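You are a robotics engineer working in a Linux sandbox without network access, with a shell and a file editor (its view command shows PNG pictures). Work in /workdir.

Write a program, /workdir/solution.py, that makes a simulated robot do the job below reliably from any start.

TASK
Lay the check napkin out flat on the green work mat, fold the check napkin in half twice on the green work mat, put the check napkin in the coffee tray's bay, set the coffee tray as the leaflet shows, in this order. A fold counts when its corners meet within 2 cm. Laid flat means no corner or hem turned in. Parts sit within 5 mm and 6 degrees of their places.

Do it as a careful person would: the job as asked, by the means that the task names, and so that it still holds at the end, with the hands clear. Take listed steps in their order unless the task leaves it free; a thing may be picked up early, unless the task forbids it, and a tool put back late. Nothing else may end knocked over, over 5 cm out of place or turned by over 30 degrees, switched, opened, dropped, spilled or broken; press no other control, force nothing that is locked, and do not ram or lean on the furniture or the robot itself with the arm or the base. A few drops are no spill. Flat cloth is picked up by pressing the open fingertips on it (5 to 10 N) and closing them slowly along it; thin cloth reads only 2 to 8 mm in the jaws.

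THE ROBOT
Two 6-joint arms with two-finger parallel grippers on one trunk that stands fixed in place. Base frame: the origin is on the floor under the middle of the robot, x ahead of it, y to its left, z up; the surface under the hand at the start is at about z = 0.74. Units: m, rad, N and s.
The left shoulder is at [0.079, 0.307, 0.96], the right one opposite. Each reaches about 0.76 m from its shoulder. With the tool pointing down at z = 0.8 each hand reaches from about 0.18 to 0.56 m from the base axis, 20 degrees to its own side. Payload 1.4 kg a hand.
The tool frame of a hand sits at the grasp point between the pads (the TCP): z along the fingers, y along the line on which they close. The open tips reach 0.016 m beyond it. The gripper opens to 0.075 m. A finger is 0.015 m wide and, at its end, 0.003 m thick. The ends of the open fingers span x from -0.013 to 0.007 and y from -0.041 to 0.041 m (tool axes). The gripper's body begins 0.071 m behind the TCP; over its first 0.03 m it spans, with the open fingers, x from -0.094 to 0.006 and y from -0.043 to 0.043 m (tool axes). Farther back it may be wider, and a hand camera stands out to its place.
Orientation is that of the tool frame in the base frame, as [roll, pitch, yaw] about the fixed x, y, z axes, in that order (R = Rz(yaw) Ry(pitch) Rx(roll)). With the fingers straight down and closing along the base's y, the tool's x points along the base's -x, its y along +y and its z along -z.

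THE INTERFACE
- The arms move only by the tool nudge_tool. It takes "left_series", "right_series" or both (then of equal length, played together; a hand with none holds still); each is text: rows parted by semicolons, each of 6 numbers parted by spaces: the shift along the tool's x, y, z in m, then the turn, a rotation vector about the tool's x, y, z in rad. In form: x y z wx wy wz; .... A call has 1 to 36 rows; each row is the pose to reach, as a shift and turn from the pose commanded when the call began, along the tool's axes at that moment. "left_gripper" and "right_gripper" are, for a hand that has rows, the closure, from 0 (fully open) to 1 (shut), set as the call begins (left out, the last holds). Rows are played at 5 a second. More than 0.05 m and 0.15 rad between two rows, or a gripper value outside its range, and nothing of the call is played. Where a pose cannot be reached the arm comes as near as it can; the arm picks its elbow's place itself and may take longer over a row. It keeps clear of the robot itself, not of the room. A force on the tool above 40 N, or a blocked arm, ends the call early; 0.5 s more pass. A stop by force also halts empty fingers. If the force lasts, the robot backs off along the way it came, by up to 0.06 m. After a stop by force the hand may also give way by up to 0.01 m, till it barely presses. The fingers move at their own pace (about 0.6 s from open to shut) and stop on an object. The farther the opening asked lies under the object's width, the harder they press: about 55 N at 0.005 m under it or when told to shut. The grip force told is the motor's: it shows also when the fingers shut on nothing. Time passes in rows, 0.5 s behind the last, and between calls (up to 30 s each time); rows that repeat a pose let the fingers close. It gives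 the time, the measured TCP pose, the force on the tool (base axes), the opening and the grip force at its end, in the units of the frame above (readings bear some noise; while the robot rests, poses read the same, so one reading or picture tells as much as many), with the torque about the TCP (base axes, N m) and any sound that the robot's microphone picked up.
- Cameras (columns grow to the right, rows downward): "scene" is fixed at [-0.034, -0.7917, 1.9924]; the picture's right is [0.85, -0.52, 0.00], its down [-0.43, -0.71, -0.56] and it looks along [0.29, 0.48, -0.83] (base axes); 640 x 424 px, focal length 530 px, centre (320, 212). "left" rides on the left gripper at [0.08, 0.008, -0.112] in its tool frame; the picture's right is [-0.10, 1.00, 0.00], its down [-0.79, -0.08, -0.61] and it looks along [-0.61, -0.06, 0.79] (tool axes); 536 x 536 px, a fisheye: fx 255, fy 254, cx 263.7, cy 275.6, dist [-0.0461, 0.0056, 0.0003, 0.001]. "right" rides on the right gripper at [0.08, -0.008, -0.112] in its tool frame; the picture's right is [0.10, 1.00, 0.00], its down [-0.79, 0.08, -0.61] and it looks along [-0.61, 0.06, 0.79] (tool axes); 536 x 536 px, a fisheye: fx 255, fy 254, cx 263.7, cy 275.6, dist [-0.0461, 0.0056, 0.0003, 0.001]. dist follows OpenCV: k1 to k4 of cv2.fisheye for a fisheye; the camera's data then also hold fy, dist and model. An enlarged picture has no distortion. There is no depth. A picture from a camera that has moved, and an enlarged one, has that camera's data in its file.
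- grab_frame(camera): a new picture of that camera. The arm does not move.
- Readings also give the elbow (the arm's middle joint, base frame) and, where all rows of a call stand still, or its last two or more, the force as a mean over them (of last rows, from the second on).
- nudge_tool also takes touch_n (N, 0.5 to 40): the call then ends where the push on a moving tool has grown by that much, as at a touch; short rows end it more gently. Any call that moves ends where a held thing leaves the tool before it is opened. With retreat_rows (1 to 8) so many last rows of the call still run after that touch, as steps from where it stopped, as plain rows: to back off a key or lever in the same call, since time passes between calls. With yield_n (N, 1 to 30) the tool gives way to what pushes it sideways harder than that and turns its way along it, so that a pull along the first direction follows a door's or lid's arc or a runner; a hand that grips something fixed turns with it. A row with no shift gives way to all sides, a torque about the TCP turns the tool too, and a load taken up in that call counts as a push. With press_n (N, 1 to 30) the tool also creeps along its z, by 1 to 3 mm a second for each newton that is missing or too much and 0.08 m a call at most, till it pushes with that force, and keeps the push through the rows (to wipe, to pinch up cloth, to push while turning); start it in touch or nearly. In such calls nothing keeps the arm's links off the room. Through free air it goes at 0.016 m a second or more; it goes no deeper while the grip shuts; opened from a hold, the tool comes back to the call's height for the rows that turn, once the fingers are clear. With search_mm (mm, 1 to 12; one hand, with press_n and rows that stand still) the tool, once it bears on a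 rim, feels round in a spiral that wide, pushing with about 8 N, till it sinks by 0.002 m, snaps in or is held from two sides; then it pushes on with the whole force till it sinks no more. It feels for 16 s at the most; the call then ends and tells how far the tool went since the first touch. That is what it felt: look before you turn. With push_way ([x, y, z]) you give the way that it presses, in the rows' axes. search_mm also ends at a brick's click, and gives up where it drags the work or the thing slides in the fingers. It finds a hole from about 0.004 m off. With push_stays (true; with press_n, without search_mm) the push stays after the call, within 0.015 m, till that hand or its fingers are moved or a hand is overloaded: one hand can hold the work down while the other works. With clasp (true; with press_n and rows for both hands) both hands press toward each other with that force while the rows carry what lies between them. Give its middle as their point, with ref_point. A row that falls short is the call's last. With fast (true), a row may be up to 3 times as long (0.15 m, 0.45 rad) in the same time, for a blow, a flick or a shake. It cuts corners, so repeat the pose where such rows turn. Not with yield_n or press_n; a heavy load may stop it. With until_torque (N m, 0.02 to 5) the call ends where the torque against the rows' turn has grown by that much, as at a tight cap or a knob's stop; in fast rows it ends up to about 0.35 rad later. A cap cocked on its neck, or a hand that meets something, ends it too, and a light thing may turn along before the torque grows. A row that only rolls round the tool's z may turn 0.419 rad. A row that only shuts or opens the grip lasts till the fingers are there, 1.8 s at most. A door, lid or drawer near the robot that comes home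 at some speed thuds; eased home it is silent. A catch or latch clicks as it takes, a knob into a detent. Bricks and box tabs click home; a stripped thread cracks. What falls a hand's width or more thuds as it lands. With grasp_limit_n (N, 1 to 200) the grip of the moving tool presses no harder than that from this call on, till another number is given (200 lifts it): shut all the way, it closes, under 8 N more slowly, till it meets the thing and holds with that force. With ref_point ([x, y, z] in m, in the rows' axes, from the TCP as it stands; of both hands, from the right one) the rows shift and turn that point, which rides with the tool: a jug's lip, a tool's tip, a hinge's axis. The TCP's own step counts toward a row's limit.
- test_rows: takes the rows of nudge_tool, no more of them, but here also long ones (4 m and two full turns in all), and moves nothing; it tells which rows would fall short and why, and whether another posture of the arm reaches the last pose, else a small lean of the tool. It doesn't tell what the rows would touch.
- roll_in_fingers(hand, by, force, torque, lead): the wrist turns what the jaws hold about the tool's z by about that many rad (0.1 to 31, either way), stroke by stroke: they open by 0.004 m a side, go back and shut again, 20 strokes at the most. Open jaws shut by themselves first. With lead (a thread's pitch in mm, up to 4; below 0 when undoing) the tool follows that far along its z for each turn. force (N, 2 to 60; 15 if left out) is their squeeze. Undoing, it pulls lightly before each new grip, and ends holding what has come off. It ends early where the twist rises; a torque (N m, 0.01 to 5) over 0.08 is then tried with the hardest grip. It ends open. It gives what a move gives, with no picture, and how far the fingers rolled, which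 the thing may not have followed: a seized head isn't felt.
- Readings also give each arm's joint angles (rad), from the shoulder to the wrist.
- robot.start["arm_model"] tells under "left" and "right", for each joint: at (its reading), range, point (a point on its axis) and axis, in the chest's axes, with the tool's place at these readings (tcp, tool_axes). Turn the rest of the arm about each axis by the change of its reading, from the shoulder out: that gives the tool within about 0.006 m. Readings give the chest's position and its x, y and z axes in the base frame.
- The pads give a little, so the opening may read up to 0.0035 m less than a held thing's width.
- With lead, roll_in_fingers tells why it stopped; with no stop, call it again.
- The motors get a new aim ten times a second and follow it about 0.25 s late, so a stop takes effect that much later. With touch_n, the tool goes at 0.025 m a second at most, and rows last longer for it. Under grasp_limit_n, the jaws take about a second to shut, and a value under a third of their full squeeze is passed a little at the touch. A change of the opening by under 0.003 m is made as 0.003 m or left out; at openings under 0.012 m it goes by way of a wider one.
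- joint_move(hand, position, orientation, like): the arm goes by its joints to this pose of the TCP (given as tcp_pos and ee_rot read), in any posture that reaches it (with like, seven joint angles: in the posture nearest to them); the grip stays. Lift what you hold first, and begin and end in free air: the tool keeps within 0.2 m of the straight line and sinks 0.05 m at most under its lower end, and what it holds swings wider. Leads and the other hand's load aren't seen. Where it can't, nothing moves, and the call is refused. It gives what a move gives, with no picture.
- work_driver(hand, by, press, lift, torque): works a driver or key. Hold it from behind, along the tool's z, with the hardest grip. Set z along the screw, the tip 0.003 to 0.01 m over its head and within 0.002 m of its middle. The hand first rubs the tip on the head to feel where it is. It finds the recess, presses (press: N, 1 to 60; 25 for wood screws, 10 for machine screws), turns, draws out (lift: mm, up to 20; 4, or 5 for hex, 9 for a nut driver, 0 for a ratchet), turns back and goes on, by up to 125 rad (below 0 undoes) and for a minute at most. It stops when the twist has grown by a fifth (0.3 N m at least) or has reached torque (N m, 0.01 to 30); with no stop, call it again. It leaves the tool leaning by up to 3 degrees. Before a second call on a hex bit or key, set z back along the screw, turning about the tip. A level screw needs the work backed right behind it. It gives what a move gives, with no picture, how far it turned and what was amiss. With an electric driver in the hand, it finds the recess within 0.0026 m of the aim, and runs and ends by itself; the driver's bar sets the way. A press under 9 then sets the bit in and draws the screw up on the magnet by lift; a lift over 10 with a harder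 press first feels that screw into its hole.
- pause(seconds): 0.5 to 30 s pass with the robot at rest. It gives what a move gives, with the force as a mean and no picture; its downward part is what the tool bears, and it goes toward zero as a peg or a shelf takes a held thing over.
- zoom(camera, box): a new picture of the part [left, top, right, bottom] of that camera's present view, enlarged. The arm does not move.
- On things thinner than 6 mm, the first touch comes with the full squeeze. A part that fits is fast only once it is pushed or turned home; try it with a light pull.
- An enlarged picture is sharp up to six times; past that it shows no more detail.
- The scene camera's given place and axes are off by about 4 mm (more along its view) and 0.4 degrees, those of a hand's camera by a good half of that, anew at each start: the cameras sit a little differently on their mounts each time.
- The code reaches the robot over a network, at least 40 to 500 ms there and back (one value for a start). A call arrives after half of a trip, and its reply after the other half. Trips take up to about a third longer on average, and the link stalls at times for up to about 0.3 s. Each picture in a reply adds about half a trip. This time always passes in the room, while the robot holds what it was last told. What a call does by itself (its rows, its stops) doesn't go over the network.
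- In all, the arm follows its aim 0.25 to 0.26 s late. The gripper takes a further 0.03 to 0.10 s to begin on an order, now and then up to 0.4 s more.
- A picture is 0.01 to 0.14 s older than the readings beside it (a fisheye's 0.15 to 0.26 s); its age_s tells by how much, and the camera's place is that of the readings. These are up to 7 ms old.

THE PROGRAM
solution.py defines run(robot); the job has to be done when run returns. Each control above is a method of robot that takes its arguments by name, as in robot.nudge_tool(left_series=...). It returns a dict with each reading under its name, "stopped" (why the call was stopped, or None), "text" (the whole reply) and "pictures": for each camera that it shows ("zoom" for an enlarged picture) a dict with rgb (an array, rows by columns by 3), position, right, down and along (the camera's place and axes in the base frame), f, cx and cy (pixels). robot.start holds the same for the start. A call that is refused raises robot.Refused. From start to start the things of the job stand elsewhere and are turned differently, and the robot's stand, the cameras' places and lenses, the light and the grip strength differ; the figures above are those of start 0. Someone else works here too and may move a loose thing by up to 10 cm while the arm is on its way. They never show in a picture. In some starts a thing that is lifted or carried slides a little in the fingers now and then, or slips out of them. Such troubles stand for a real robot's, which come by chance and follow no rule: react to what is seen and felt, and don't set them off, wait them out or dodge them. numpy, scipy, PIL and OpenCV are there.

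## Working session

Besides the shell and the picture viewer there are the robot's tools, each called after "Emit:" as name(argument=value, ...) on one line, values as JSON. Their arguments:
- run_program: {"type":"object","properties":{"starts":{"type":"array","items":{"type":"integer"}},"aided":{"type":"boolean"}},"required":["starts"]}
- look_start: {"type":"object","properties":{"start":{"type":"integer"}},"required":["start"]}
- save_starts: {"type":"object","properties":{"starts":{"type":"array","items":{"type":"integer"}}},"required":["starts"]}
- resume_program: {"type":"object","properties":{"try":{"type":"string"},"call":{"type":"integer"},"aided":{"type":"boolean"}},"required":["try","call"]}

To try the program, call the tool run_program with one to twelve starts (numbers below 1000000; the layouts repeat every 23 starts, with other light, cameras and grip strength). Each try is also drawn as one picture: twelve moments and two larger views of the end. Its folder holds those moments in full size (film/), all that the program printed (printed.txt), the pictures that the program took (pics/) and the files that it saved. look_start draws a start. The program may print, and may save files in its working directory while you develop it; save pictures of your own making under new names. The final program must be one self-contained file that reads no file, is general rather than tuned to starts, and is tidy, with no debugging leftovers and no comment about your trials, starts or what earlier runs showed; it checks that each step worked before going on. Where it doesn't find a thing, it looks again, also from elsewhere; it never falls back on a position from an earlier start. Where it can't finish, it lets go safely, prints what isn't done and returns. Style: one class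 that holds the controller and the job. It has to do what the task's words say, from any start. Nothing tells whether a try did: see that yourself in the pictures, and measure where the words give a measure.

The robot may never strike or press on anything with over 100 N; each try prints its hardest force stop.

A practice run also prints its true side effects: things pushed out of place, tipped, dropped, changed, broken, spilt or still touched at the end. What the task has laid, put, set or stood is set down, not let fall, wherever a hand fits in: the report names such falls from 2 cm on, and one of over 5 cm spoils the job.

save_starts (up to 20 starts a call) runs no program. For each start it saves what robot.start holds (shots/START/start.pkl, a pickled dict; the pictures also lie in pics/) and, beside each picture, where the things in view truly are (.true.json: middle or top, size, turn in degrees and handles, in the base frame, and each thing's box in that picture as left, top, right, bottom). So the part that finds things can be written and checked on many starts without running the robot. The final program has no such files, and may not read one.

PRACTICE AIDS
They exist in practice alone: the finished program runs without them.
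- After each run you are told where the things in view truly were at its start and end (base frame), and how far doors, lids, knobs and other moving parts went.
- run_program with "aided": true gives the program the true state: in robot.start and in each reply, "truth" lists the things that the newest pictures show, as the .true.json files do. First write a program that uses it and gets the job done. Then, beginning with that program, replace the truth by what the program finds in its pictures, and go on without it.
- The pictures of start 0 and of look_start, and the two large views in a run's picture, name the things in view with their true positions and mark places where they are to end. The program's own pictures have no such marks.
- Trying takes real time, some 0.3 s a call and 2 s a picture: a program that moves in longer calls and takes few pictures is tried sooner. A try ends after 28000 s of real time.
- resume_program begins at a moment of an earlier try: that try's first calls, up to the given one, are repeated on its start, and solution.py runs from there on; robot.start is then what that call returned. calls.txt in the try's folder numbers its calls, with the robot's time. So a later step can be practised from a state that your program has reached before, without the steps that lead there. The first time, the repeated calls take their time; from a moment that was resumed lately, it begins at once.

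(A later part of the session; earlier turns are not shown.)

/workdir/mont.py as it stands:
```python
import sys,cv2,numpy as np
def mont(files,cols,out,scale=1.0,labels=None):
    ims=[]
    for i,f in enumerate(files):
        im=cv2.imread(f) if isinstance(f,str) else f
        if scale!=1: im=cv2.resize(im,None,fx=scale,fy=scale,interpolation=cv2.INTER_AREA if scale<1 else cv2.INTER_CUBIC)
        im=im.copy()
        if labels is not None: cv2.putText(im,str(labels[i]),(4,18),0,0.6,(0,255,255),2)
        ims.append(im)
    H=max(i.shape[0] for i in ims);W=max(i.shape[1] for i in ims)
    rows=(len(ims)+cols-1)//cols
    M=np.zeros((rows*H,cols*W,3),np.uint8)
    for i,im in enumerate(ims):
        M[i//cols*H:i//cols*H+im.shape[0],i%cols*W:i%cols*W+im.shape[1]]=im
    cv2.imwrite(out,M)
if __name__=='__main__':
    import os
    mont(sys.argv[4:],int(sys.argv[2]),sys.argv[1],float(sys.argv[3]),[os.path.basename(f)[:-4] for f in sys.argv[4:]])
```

```bash
cd /workdir; for d in $(ls -d runs/* | tail -2); do echo $d; grep -E "tilt|QUAD|NAP look" $d/log.txt | cut -c1-200; done; python3 -c "
from lib import *
ims=[]
for d in sorted(glob.glob('runs/*'))[-3:]:
  fs=sorted(glob.glob(d+'/snap*.png')); I=[cv2.imread(f) for f in fs]; I=I[:2]+I[-2:]; ims+=[np.hstack([np.vstack([np.hstack(I[:2]),np.hstack(I[2:])]),cv2.resize(cv2.imread(sorted(glob.glob(d+'/top*.png'))[-1])[70:370,70:370],(460,460))])]
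mont(ims,2,'v/a.png',0.8)"
```

```text
runs/021_start19
{'tilt': 35, 'snap': ('left', 'right')}
NAP look [[0.306, 0.198, 0.741], [0.631, 0.186, 0.741], [0.622, -0.148, 0.741], [0.301, -0.115, 0.741]] 0.95 0.751
NAP look [[0.294, 0.189, 0.741], [0.614, 0.176, 0.741], [0.608, -0.155, 0.741], [0.283, -0.142, 0.741]] 0.97 0.752
QUAD area 1.04 [[0.288, -0.142], [0.612, -0.156], [0.62, 0.177], [0.296, 0.193]] short [0.003 0.003 0.001 0.007] stray 0.007 sides [0.336 0.324 0.333 0.324] skew -0.011
runs/022_start19
{'tilt': 35, 'iron': 3, 'snap': ('left', 'right')}
NAP look [[0.306, 0.198, 0.741], [0.631, 0.186, 0.741], [0.622, -0.148, 0.741], [0.301, -0.115, 0.741]] 0.95 0.751
NAP look [[0.293, 0.192, 0.741], [0.613, 0.176, 0.741], [0.609, -0.155, 0.741], [0.282, -0.138, 0.741]] 0.96 0.752
QUAD area 1.02 [[0.29, -0.139], [0.61, -0.157], [0.618, 0.175], [0.297, 0.194]] short [0.003 0.003 0.001 0.004] stray 0.008 sides [0.333 0.32  0.332 0.322] skew -0.018
```

View /workdir/v/a.png

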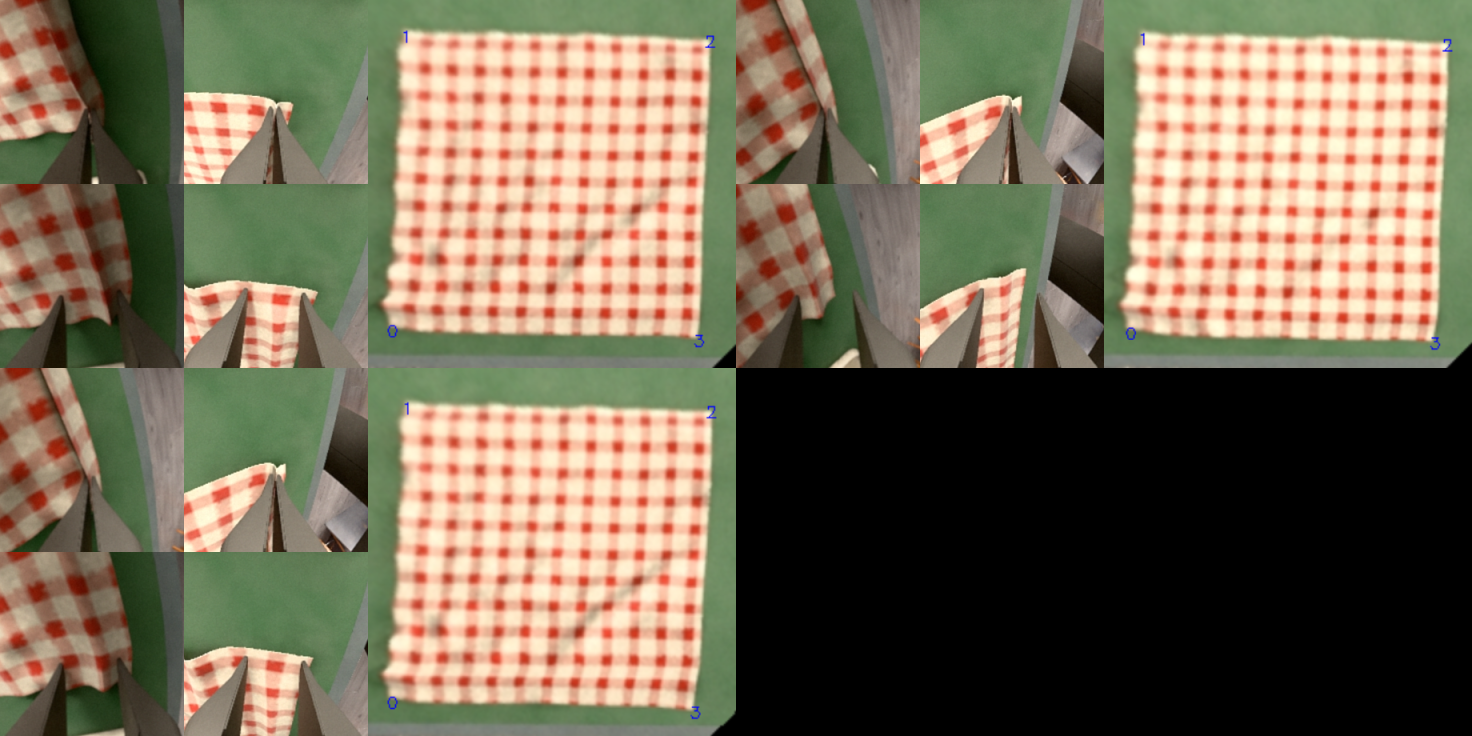

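```bash
cd /workdir && ls && wc -l src/* && cat mk.sh ex.py
```

```text
__pycache__
cal.pkl
core0.py
core1.py
cz.py
e.py
e2.py
e3.py
e4.py
e5.py
e6.py
e7.py
e8.py
e9.py
ex.py
kin.py
lib.py
log.txt
mk.sh
mont.py
pics
runs
seq.py
shots
solution.py
src
start0
t1.py
t10.py
t11.py
t12.py
t13.py
t14.py
t15.py
t16.py
t17.py
t18.py
t19.py
t2.py
t3.py
t4.py
t5.py
t6.py
t7.py
t8.py
t9.py
v
vis.py
   44 src/a_head.py
  185 src/b_geom.py
   89 src/c_tray.py
  158 src/d_napkin.py
   82 src/dev.py
  360 src/k_motion.py
  189 src/l_cloth.py
 1107 total
#!/bin/bash
# usage: mk.sh experiment.py
cat src/?_*.py | sed '/^def run(robot)/,$d' > solution.py; cat src/dev.py $1 >> solution.py; python3 -m py_compile solution.py
def begin(robot):
    j=Dev(robot); j.survey()
    low=placed(j.crockery,CROCKERY_HALF*A([[1,-1],[-1,-1]]))[:,1].min()
    j.work=A([j.mat_edge+0.035,min(0.02,low-0.25)]); j.napkin_at=j.work+[0.16,0]
    j.slide_tray(A([j.mat_edge+0.24,j.work[1]-0.42,0.])); return j
def dist(j,tag):
    C=j.nap(); j.pr('DIST',tag,[(a,b,round(float(length(C[a]-C[b])),3)) for a in range(4) for b in range(a)])
```

```bash
cd /workdir && cat src/a_head.py src/b_geom.py src/c_tray.py
```

```text
"""Lay a napkin flat, fold it twice, put it in the coffee tray's bay and set the tray.

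Lengths are in metres. Headings and leans given as plain numbers are in degrees. A hand's pose
is (place of the fingertips, tool axes), both in the base frame and corrected by the calibration.
"""
from itertools import permutations

import cv2
import numpy as np
from scipy.ndimage import binary_fill_holes, map_coordinates
from scipy.optimize import least_squares
from scipy.spatial.transform import Rotation

HANDS = ("left", "right")
SIDE = {"left": 1, "right": -1}
UP = np.array([0.0, 0.0, 1.0])
TABLE = 0.74
CLEAR = TABLE + 0.115           # fingertips at this height pass over everything on the mat
MAT_DEPTH = 0.51

# The arms.
TIP = 0.016                     # from the TCP to the fingertips
JAW = 0.075
JOINTS = [0, 1, 3, 4, 5, 6]     # the readings also list a joint that never moves
STIFFNESS = np.array([80.0, 80.0, 80.0, 10.0, 10.0, 10.0])
FRICTION_LAG = np.array([0.004, 0.013, 0.010, 0.008, 0.005, 0.007])
# How far off an arm may be: its joints, its fingertips at the home pose, its camera's mount.
ARM_SPREAD = np.array([0.008, 0.012, 0.016, 0.05, 0.025, 0.04] + [0.003] * 6)

# The coffee tray, in its own frame: x from its middle toward the cork insert.
TRAY_HALF = np.array([0.215, 0.125])
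BAY = -0.095
BAY_FLOOR = TABLE + 0.006
CORK_TOP = TABLE + 0.018
CORK_SPAN = (0.020, 0.208, 0.118)
HOLES = {"far left": (0.155, 0.075, 0.023), "far middle": (0.155, 0.0, 0.028),
         "far right": (0.155, -0.075, 0.023), "near left": (0.065, 0.075, 0.026),
         "near middle": (0.065, 0.0, 0.022), "near right": (0.065, -0.075, 0.026)}
CROCKERY_HALF = np.array([0.18, 0.095])


NAPKIN = 0.325
CHECK = 0.0325                  # the period of its pattern
CELL = 0.002                    # of the maps in which it is measured

# ---------------------------------------------------------------- geometry

def rotation(vector):
    return Rotation.from_rotvec(vector).as_matrix()


def rotation_vector(matrix):
    return Rotation.from_matrix(matrix).as_rotvec()


def about_z(degrees):
    return rotation(np.multiply.outer(np.radians(degrees), UP))


def length(vector):
    return np.linalg.norm(vector, axis=-1)


def unit(vector):
    return vector / (length(vector)[..., None] + 1e-12)


def way(degrees):
    """The level unit vector with this heading."""
    return np.stack([np.cos(np.radians(degrees)), np.sin(np.radians(degrees))], -1)


def heading_of(vector):
    return np.degrees(np.arctan2(vector[..., 1], vector[..., 0]))


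def wrap(degrees):
    return (degrees + 180) % 360 - 180


def at_height(place, z):
    place = np.asarray(place, float)[..., :2]
    return np.concatenate([place, np.zeros_like(place[..., :1]) + np.asarray(z)[..., None]], -1)


def placed(pose, points):
    """Points of a thing's own frame in the base frame, for its pose (x, y, heading)."""
    return pose[:2] + np.asarray(points, float)[..., :2] @ about_z(pose[2])[:2, :2].T


def pointing(heading, lean=0.0):
    """Tool axes: fingers down, leaning ahead along the heading, closing level and across it."""
    return about_z(heading) @ rotation([0, -np.radians(lean), 0]) @ np.diag([-1.0, 1.0, -1.0])


def forward(arm, joints):
    """TCP, tool axes, joint points and joint axes as the motors read them, for rows of angles."""
    turn = np.tile(np.eye(3), (len(joints), 1, 1))
    shift = np.zeros((len(joints), 3))
    points, axes = [], []
    for axis, point, angle in zip(arm["axis"], arm["point"], (joints - arm["at"]).T):
        points.append(turn @ point + shift)
        axes.append(turn @ axis)
        step = rotation(angle[:, None] * axis)
        shift = shift + np.einsum("nij,nj->ni", turn, point - step @ point)
        turn = turn @ step
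    return turn @ arm["tcp"] + shift, turn @ arm["axes"], np.stack(points, 1), np.stack(axes, 1)


def true_pose(arm, joints, error):
    """Fingertips, tool axes and Jacobian, given the joints' offsets and the arm's shift."""
    tcp, axes, points, joint_axes = forward(arm, joints + error[:6])
    tip = tcp + TIP * axes[:, :, 2]
    return tip + error[6:9], axes, np.concatenate([np.cross(joint_axes, tip[:, None] - points), joint_axes], 2)


def inverse(arm, tips, axes):
    """Joint angles for rows of poses, and which of them the arm reaches with room to spare."""
    tips, axes = np.reshape(tips, (-1, 3)), np.reshape(axes, (-1, 3, 3))
    bearing = heading_of(tips - arm["point"][0])
    joints = np.tile([0, 0.5, 1.5, 0.8, 1.57, 0], (len(tips), 1))
    joints[:, 0] = np.radians(bearing) * arm["axis"][0, 2]
    roll = np.radians(wrap(heading_of(axes[:, :, 1]) - 90 - bearing))
    joints[:, 5] = -np.clip(roll, -2, 2) * np.sign(arm["axis"][5] @ arm["axes"][:, 2])
    weight = np.array([1, 1, 1, 0.2, 0.2, 0.2])
    for _ in range(14):
        tip, now, jacobian = true_pose(arm, joints, arm["error"])
        miss = np.c_[tips - tip, rotation_vector(axes @ now.transpose(0, 2, 1))] * weight
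        if length(miss).max() < 3e-5:
            break
        jacobian = jacobian * weight
        normal = jacobian @ jacobian.transpose(0, 2, 1) + 1e-5 * np.eye(6)
        step = np.linalg.solve(normal, jacobian @ miss[..., None])[..., 0]
        step *= np.minimum(1, 0.5 / (np.abs(step).max(1, keepdims=True) + 1e-9))
        joints = np.clip(joints + step, arm["low"], arm["high"])
    return joints, length(miss) < 4e-4


def leaning_inverse(arm, tips, axes):
    """As inverse, but the tool leans away from the shoulder as far as each pose needs."""
    joints, reached = inverse(arm, tips, axes)
    short = np.flatnonzero(~reached)
    if len(short):
        angles = np.radians(np.arange(3, 76, 3))
        across = unit(np.cross(tips[short] - arm["point"][0], UP))
        leans = rotation((across[:, None] * angles[:, None]).reshape(-1, 3))
        found, good = inverse(arm, np.repeat(tips[short], len(angles), 0),
                              leans @ np.repeat(axes[short], len(angles), 0))
        good = good.reshape(len(short), -1)
        joints[short] = found.reshape(len(short), -1, 6)[np.arange(len(short)), good.argmax(1)]
        reached[short] = good.any(1)
    return joints, reached


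# ---------------------------------------------------------------- pictures

def project(view, points):
    """Pixels (column, row) of points; far outside the picture where the lens can't see them."""
    local = (np.asarray(points, float) - view["position"]) @ view["axes"].T
    radius = np.hypot(local[..., 0], local[..., 1]) + 1e-12
    angle = np.arctan2(radius, local[..., 2])
    if "dist" in view:
        spread = angle * np.polyval(np.r_[view["dist"][::-1], 1], angle ** 2)
        spread = np.where(spread < 0.98 * len(view["rgb"]) / 2 / view["f"], spread, 50)
    else:
        spread = np.tan(np.minimum(angle, 1.5))
    focal = np.array([view["f"], view.get("fy", view["f"])])
    return local[..., :2] * (spread / radius)[..., None] * focal + [view["cx"], view["cy"]]


def sample(image, pixels):
    return map_coordinates(image, np.moveaxis(pixels, -1, 0)[::-1], order=1)


def shifted(view, change, pivot):
    """The view with its camera turned about the pivot by change[:3] and moved by change[3:]."""
    turn = rotation(change[:3])
    return {**view, "axes": view["axes"] @ turn.T,
            "position": pivot + turn @ (view["position"] - pivot) + change[3:]}


def grid(middle, half, cell):
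    """Level places round a middle; x grows with the row and y with the column."""
    xs, ys = (np.arange(-round(h / cell), round(h / cell) + 1) * cell for h in np.ones(2) * half)
    return np.stack(np.meshgrid(xs + middle[0], ys + middle[1], indexing="ij"), -1)


def from_above(view, places, z):
    """The colours that the view shows at a grid of places on one level; black where unseen."""
    pixels = project(view, at_height(places, z)).astype(np.float32)
    return cv2.remap(view["rgb"], pixels, None, cv2.INTER_LINEAR).astype(np.float32)


def tints(rgb):
    """Red and blue against green, as logarithms: they change little with the light's strength."""
    logs = np.log(rgb.astype(np.float32) + 8)
    return logs[..., 0] - logs[..., 1], logs[..., 2] - logs[..., 1]


def best_match(image, places, pattern, half, headings, margin):
    """Score and pose (x, y, heading) at which a pattern, a function of own places, fits best."""
    cell = places[1, 0, 0] - places[0, 0, 0]
    inside = ((places > places[0, 0] + margin) & (places < places[-1, -1] - margin)).all(-1)
    own = grid((0, 0), half, cell)
    best = (-1.0, None)
    for heading in headings:
        value = pattern(own @ about_z(heading)[:2, :2])
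        known = ~np.isnan(value)
        value = np.where(known, value - np.nanmean(value), 0).astype(np.float32)
        mask = known.astype(np.float32)
        total, squares, product = (cv2.filter2D(a, -1, b, borderType=cv2.BORDER_CONSTANT) for a, b
                                   in ((image, mask), (image ** 2, mask), (image, value)))
        spread = np.maximum(squares - total ** 2 / mask.sum(), 0.01 * mask.sum() * image.var())
        score = inside * product / np.sqrt(spread * (value ** 2).sum() + 1e-9)
        peak = np.unravel_index(score.argmax(), score.shape)
        if score[peak] > best[0]:
            best = (score[peak], np.r_[places[peak], heading])
    return best


def edge_profiles(image, view, points, outward, reach):
    """Each outline point's pixel, the picture's direction across it, and the values that way."""
    pixels = project(view, points)
    along = project(view, points + 1e-3 * np.cross(outward, UP)) - pixels
    across = unit(along[:, ::-1] * [1, -1])
    across *= np.sign(((project(view, points + 1e-3 * outward) - pixels) * across).sum(1))[:, None]
    offsets = np.arange(-reach, reach + 0.01, 0.25)
    return pixels, across, offsets, sample(image, pixels[:, None] + offsets[:, None] * across[:, None])


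# ---------------------------------------------------------------- finding the trays and the mat

def cork_pattern(own):
    """One on the cork and zero in its holes and round it, with the cork's middle as origin."""
    near, far, half = CORK_SPAN
    x, y = own[..., 0] + (near + far) / 2, own[..., 1]
    beyond = np.maximum(np.maximum(near - x, x - far), np.abs(y) - half)
    value = beyond < 0
    for hole_x, hole_y, radius in HOLES.values():
        value &= np.hypot(x - hole_x, y - hole_y) > 0.9 * radius
    return np.where(beyond < 0.016, value, np.nan)


def cork_outline():
    """Points on the holes' rims and on the cork's free edge, and the way off the cork at each."""
    ring = way(np.arange(0, 360, 12))
    points = [np.array(hole[:2]) + hole[2] * ring for hole in HOLES.values()]
    across = np.arange(-0.105, 0.106, 0.0075)
    points.append(np.c_[np.full_like(across, CORK_SPAN[0]), across])
    return np.vstack(points), np.vstack([-ring] * len(HOLES) + [np.tile([-1, 0], (len(across), 1))])


def corkness(rgb):
    return np.clip(rgb[..., 0] - 0.6 * rgb[..., 2], 0, None)


def search_cork(view, middle, half, headings):
    """Score and rough pose of the coffee tray near a place."""
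    places = grid(middle, np.asarray(half) + 0.15, 0.005)
    image = corkness(from_above(view, places, CORK_TOP))
    score, pose = best_match(image, places, cork_pattern, 0.175, headings, margin=0.15)
    return score, np.r_[placed(pose, [-np.mean(CORK_SPAN[:2]), 0]), pose[2]]


def fit_cork(view, tray, pivot, leeway):
    """The camera's change that lays the cork's outline on its edges, its covariance, the share
    of the outline that was found, and the median miss in pixels."""
    own, outward = cork_outline()
    points = at_height(placed(tray, own), CORK_TOP)
    outward = at_height(outward, 0.0) @ about_z(tray[2]).T
    image = corkness(view["rgb"])
    scale = view["f"] / length(points.mean(0) - view["position"])
    leeway = np.r_[leeway, 0.5]     # the last unknown: how many pixels the bright cork blooms
    change = np.zeros(7)
    for reach in (0.009, 0.006, 0.004, 0.002, 0.001):
        pixels, across, offsets, values = edge_profiles(
            image, shifted(view, change[:6], pivot), points, outward, max(reach * scale, 1.5) + 1.5)
        level = np.percentile(values[:, 0], 80)
        fall = values[:, :-4] - values[:, 4:]
        edge = (fall[:, 1:-1] >= fall[:, :-2]) & (fall[:, 1:-1] > fall[:, 2:])
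        edge &= (fall[:, 1:-1] > 0.06 * level) & (values[:, :-6] > 0.65 * level)
        seen = edge.any(1)
        if seen.mean() < 0.15:
            return change[:6], np.eye(6), 0.0, np.inf
        edges = (pixels + offsets[3:-3][edge.argmax(1)][:, None] * across)[seen]

        def misses(change):
            off = project(shifted(view, change[:6], pivot), points[seen]) - edges
            return np.r_[(off * across[seen]).sum(1) + change[6], change / leeway]

        fit = least_squares(misses, change, loss="cauchy", f_scale=0.7, x_scale=leeway, max_nfev=15)
        change = fit.x
    miss = np.abs(fit.fun[:-7])
    covariance = np.linalg.inv(fit.jac.T @ fit.jac)[:6, :6]
    return change[:6], covariance, (miss < 0.8).sum() / len(seen), np.median(miss)


def greenness(rgb):
    red, blue = tints(rgb)
    return np.clip(np.minimum(-(red + blue) / 2, -2 * red), 0, 0.2)


def crockery_pattern(own):
    beyond = (np.abs(own) - CROCKERY_HALF).max(-1)
    return np.where(beyond < 0.025, beyond > 0, np.nan)


def survey_mat(views, tray):
    """The x of the mat's near edge, and the crockery tray's pose and score."""
    places = grid((0.5, 0.15), (0.45, 0.65), 0.005)
    green = np.max([greenness(from_above(view, places, TABLE + 0.003)) for view in views], 0)
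    profile = np.percentile(green[:, np.abs(places[0, :, 1] - 0.05) < 0.4], 80, axis=1)
    near = places[(np.convolve(profile > 0.5 * profile.max(), np.ones(4))[3:] == 4).argmax(), 0, 0] - 0.0025
    on_mat = (places[..., 0] > near) & (places[..., 0] < near + MAT_DEPTH) & ~within(tray, TRAY_HALF + 0.02, places)
    white = np.max([from_above(view, places, TABLE + 0.003).min(-1) for view in views], 0)
    lure = np.where(on_mat, green + 0.1 * (1 - np.minimum(white / 160, 1)), 0.15).astype(np.float32)
    score, crockery = best_match(lure, places, crockery_pattern, 0.24, np.arange(-30, 31, 3), 0.1)
    return near, crockery, score
```

```bash
cd /workdir && cat src/d_napkin.py
```

```text
# ---------------------------------------------------------------- finding the napkin

def disc(radius):
    size = 2 * int(round(radius / CELL)) + 1
    return cv2.getStructuringElement(cv2.MORPH_ELLIPSE, (size, size))


def grown(mask, radius):
    """The mask grown by a radius, or shrunk where that is negative."""
    change = cv2.dilate if radius > 0 else cv2.erode
    return change(mask.astype(np.uint8), disc(abs(radius))) > 0


def blurred(image, sigma):
    return cv2.GaussianBlur(image.astype(np.float32), (0, 0), sigma / CELL)


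def unhidden(view, points):
    """Which points lie in the picture and clear of the camera's own gripper."""
    pixels = project(view, points)
    free = ((pixels > 0) & (pixels < np.array(view["rgb"].shape[1::-1]) - 1)).all(-1)
    if "hand" in view:
        tip, axes = view["hand"]
        eye = (view["position"] - tip) @ axes
        rays = (points - view["position"]) @ axes
        x, y, _ = np.moveaxis(eye + rays * (-eye[2] / np.maximum(rays[..., 2:], 1e-3)), -1, 0)
        beside = np.abs(y) - view["opening"] / 2
        past = 0.009 - x
        free &= (past < 0) | (beside > 0.006 + 0.7 * past) | ((beside < -0.004 - 0.1 * past) & (past < 0.1))
    return free


def cloth_mask(rgb, free):
    """The largest patch of red and white check on the green mat."""
    green = free & (greenness(rgb) > 0.06)
    if green.sum() < 500:
        return np.zeros_like(free)
    red, blue = (tint - np.median(tint[green]) for tint in tints(rgb))
    light = free * rgb[..., 0] / np.median(rgb[green, 0])
    spots = (red - blurred(np.clip(red, 0.25, 1), 0.008) > 0.1) & (red > 0.5) & (red + 2 * blue > 0.4)
    spots = grown(grown(spots & (light > 0.55), -0.002), 0.002)
    rough = grown(spots, 0.026) & (red > 0.15) & ((light > 1.35) | ((light > 0.5) & (red > 0.3)))
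    count, labels = cv2.connectedComponents(grown(grown(rough, -0.004), 0.004).astype(np.uint8))
    votes = np.bincount(labels[spots], minlength=count + 1)[1:]
    if votes.max() < 40:
        return np.zeros_like(free)
    rough = binary_fill_holes(grown(grown(rough & grown(labels == 1 + votes.argmax(), 0.008), 0.004), -0.004))
    halfway = sum(change(rgb[..., 0], disc(0.008)) for change in (cv2.erode, cv2.dilate)) / 2
    mask = binary_fill_holes(grown(rough, -0.004) | (rough & (rgb[..., 0] > halfway)))
    return blurred(mask, 0.002) > 0.5



def within(pose, half, places):
    """Which places lie in a rectangle of these half sides."""
    return (np.abs((places - pose[:2]) @ about_z(pose[2])[:2, :2]) < half).all(-1)


def weave_of(rgb, mask, places):
    """A complex field: its angle is four times the weave's heading, its size tells how plain
    the check is there (near one where the cloth lies flat)."""
    weight = blurred(mask, 0.016) + 1e-3
    red = tints(rgb)[0]
    red = mask * (red - blurred(mask * red, 0.016) / weight)
    headings = np.arange(0, 180, 7.5)
    phases = [2 * np.pi / CHECK * places @ way(heading) for heading in headings]
    waves = np.array([np.hypot(blurred(red * np.cos(p), 0.016), blurred(red * np.sin(p), 0.016)) for p in phases])
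    pairs = waves[:12] * waves[12:]
    field = np.tensordot(np.exp(4j * np.radians(headings[:12])), pairs, 1)
    return field / (0.55 * blurred(red ** 2, 0.016) * weight + 1e-6)


def read_napkin(view, middle, off_limits, half=0.29):
    """What a view shows of the napkin round a place, or None. Off_limits lists rectangles."""
    places = grid(middle, half, CELL)
    rgb = from_above(view, places, TABLE + 0.002)
    free = unhidden(view, at_height(places, TABLE))
    for pose, sides in off_limits:
        free &= ~within(pose, sides, places)
    mask = cloth_mask(rgb, free) & free
    contours = cv2.findContours(mask.astype(np.uint8), cv2.RETR_EXTERNAL, cv2.CHAIN_APPROX_NONE)[0]
    if mask.sum() * CELL ** 2 < 0.003:
        return None
    cells = max(contours, key=len)[:, 0, ::-1]
    free[[0, -1]] = free[:, [0, -1]] = False
    return {"places": places, "rgb": rgb, "free": free, "mask": mask, "outline": places[tuple(cells.T)],
            "cut": grown(~free, 0.004)[tuple(cells.T)], "middle": places[mask].mean(0),
            "area": mask.sum() * (CELL / NAPKIN) ** 2, "weave": weave_of(rgb, mask, places),
            "depth": cv2.distanceTransform(mask.astype(np.uint8), cv2.DIST_L2, 5) * CELL - CELL / 2}


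def looked_up(napkin, name, places):
    """The values of one of the napkin's maps at places."""
    cells = np.rint((places - napkin["places"][0, 0]) / CELL).astype(int)
    return napkin[name][tuple(np.moveaxis(np.clip(cells, 0, len(napkin["mask"]) - 1), -1, 0))]


def tips_of(napkin):
    """The outline's outer vertices, anticlockwise."""
    hull = cv2.convexHull(napkin["outline"].astype(np.float32))
    return cv2.approxPolyDP(hull, 0.007, True)[:, 0].astype(float)


def hems_of(napkin):
    """Long stretches of the outline that run with the weave, as (worth, one end, other end);
    the cloth lies to the left on the way from one end to the other."""
    tips, hems = tips_of(napkin), []
    for start, end in permutations(tips, 2):
        span, along = length(end - start), unit(end - start)
        inward = along @ about_z(-90)[:2, :2]
        bulge = -((napkin["outline"] - start) @ inward).min()
        if 0.55 * NAPKIN < span < 1.08 * NAPKIN and bulge < 0.03:
            weave = looked_up(napkin, "weave", np.linspace(start, end, 14)[2:-2] + 0.025 * inward)
            fit = (weave / np.maximum(np.abs(weave), 0.6) * np.exp(-4j * np.radians(heading_of(along)))).real.mean()
            if fit > 0.4:
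                hems.append((span + 0.1 * fit - 1.5 * bulge, start, end))
    return sorted(hems, key=lambda hem: -hem[0])


def quadrangle(napkin):
    """The four corners (anticlockwise) where the outline's sides meet, how far the cloth falls
    short of each, and how far the outline strays from its sides."""
    outline = napkin["outline"]
    corners = cv2.boxPoints(cv2.minAreaRect(outline.astype(np.float32))).astype(float)
    corners = corners[np.argsort(heading_of(corners - corners.mean(0)))]
    for _ in range(2):
        sides = np.roll(corners, -1, 0) - corners
        normals = unit(sides) @ about_z(90)[:2, :2]
        offsets = outline[:, None] - corners
        off, run = (offsets * normals).sum(2), (offsets * unit(sides)).sum(2)
        inner = (run > 0.02) & (run < length(sides) - 0.02) & (np.abs(off).argmin(1)[:, None] == range(4))
        if inner.sum(0).min() < 8:
            return corners, np.ones(4), 1.0
        lines = np.array([cv2.fitLine(outline[own].astype(np.float32), cv2.DIST_L1, 0, 1e-4, 1e-4)[:, 0]
                          for own in inner.T], float)
        normals = lines[:, :2] @ about_z(90)[:2, :2]
        levels = (normals * lines[:, 2:]).sum(1)
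        corners = np.array([np.linalg.lstsq(normals[[i - 1, i]], levels[[i - 1, i]], rcond=None)[0] for i in range(4)])
    return corners, length(outline[:, None] - corners).min(0), np.abs(off[inner]).max()


def shift_between(before, after, place, reach=0.04):
    """How far the cloth round a place lies shifted in a later reading, and the share that fits."""
    def marks(napkin, places):
        red = tints(looked_up(napkin, "rgb", places))[0]
        mask = looked_up(napkin, "mask", places)
        return (mask * (1 + 0.25 * np.tanh((red - np.median(red[mask])) / 0.15)) if mask.any() else mask).astype(np.float32)

    small, large = grid(place, 0.07, CELL), grid(place, 0.07 + reach, CELL)
    old, new = marks(before, small), marks(after, large)
    old_free, new_free = (looked_up(n, "free", p).astype(np.float32) for n, p in ((before, small), (after, large)))
    squares, product, count = (cv2.matchTemplate(a * new_free, b * old_free, cv2.TM_CCORR) for a, b in
                               ((new ** 2, 1), (new, old), (1, old ** 2)))
    shifts = grid((0, 0), reach, CELL)
    fit = 2 * product / (squares + count + 0.02 * (old ** 2).sum() + 1e-6)
    best = np.unravel_index((fit - length(shifts) ** 2 * 20).argmax(), fit.shape)
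    return shifts[best], fit[best]
```

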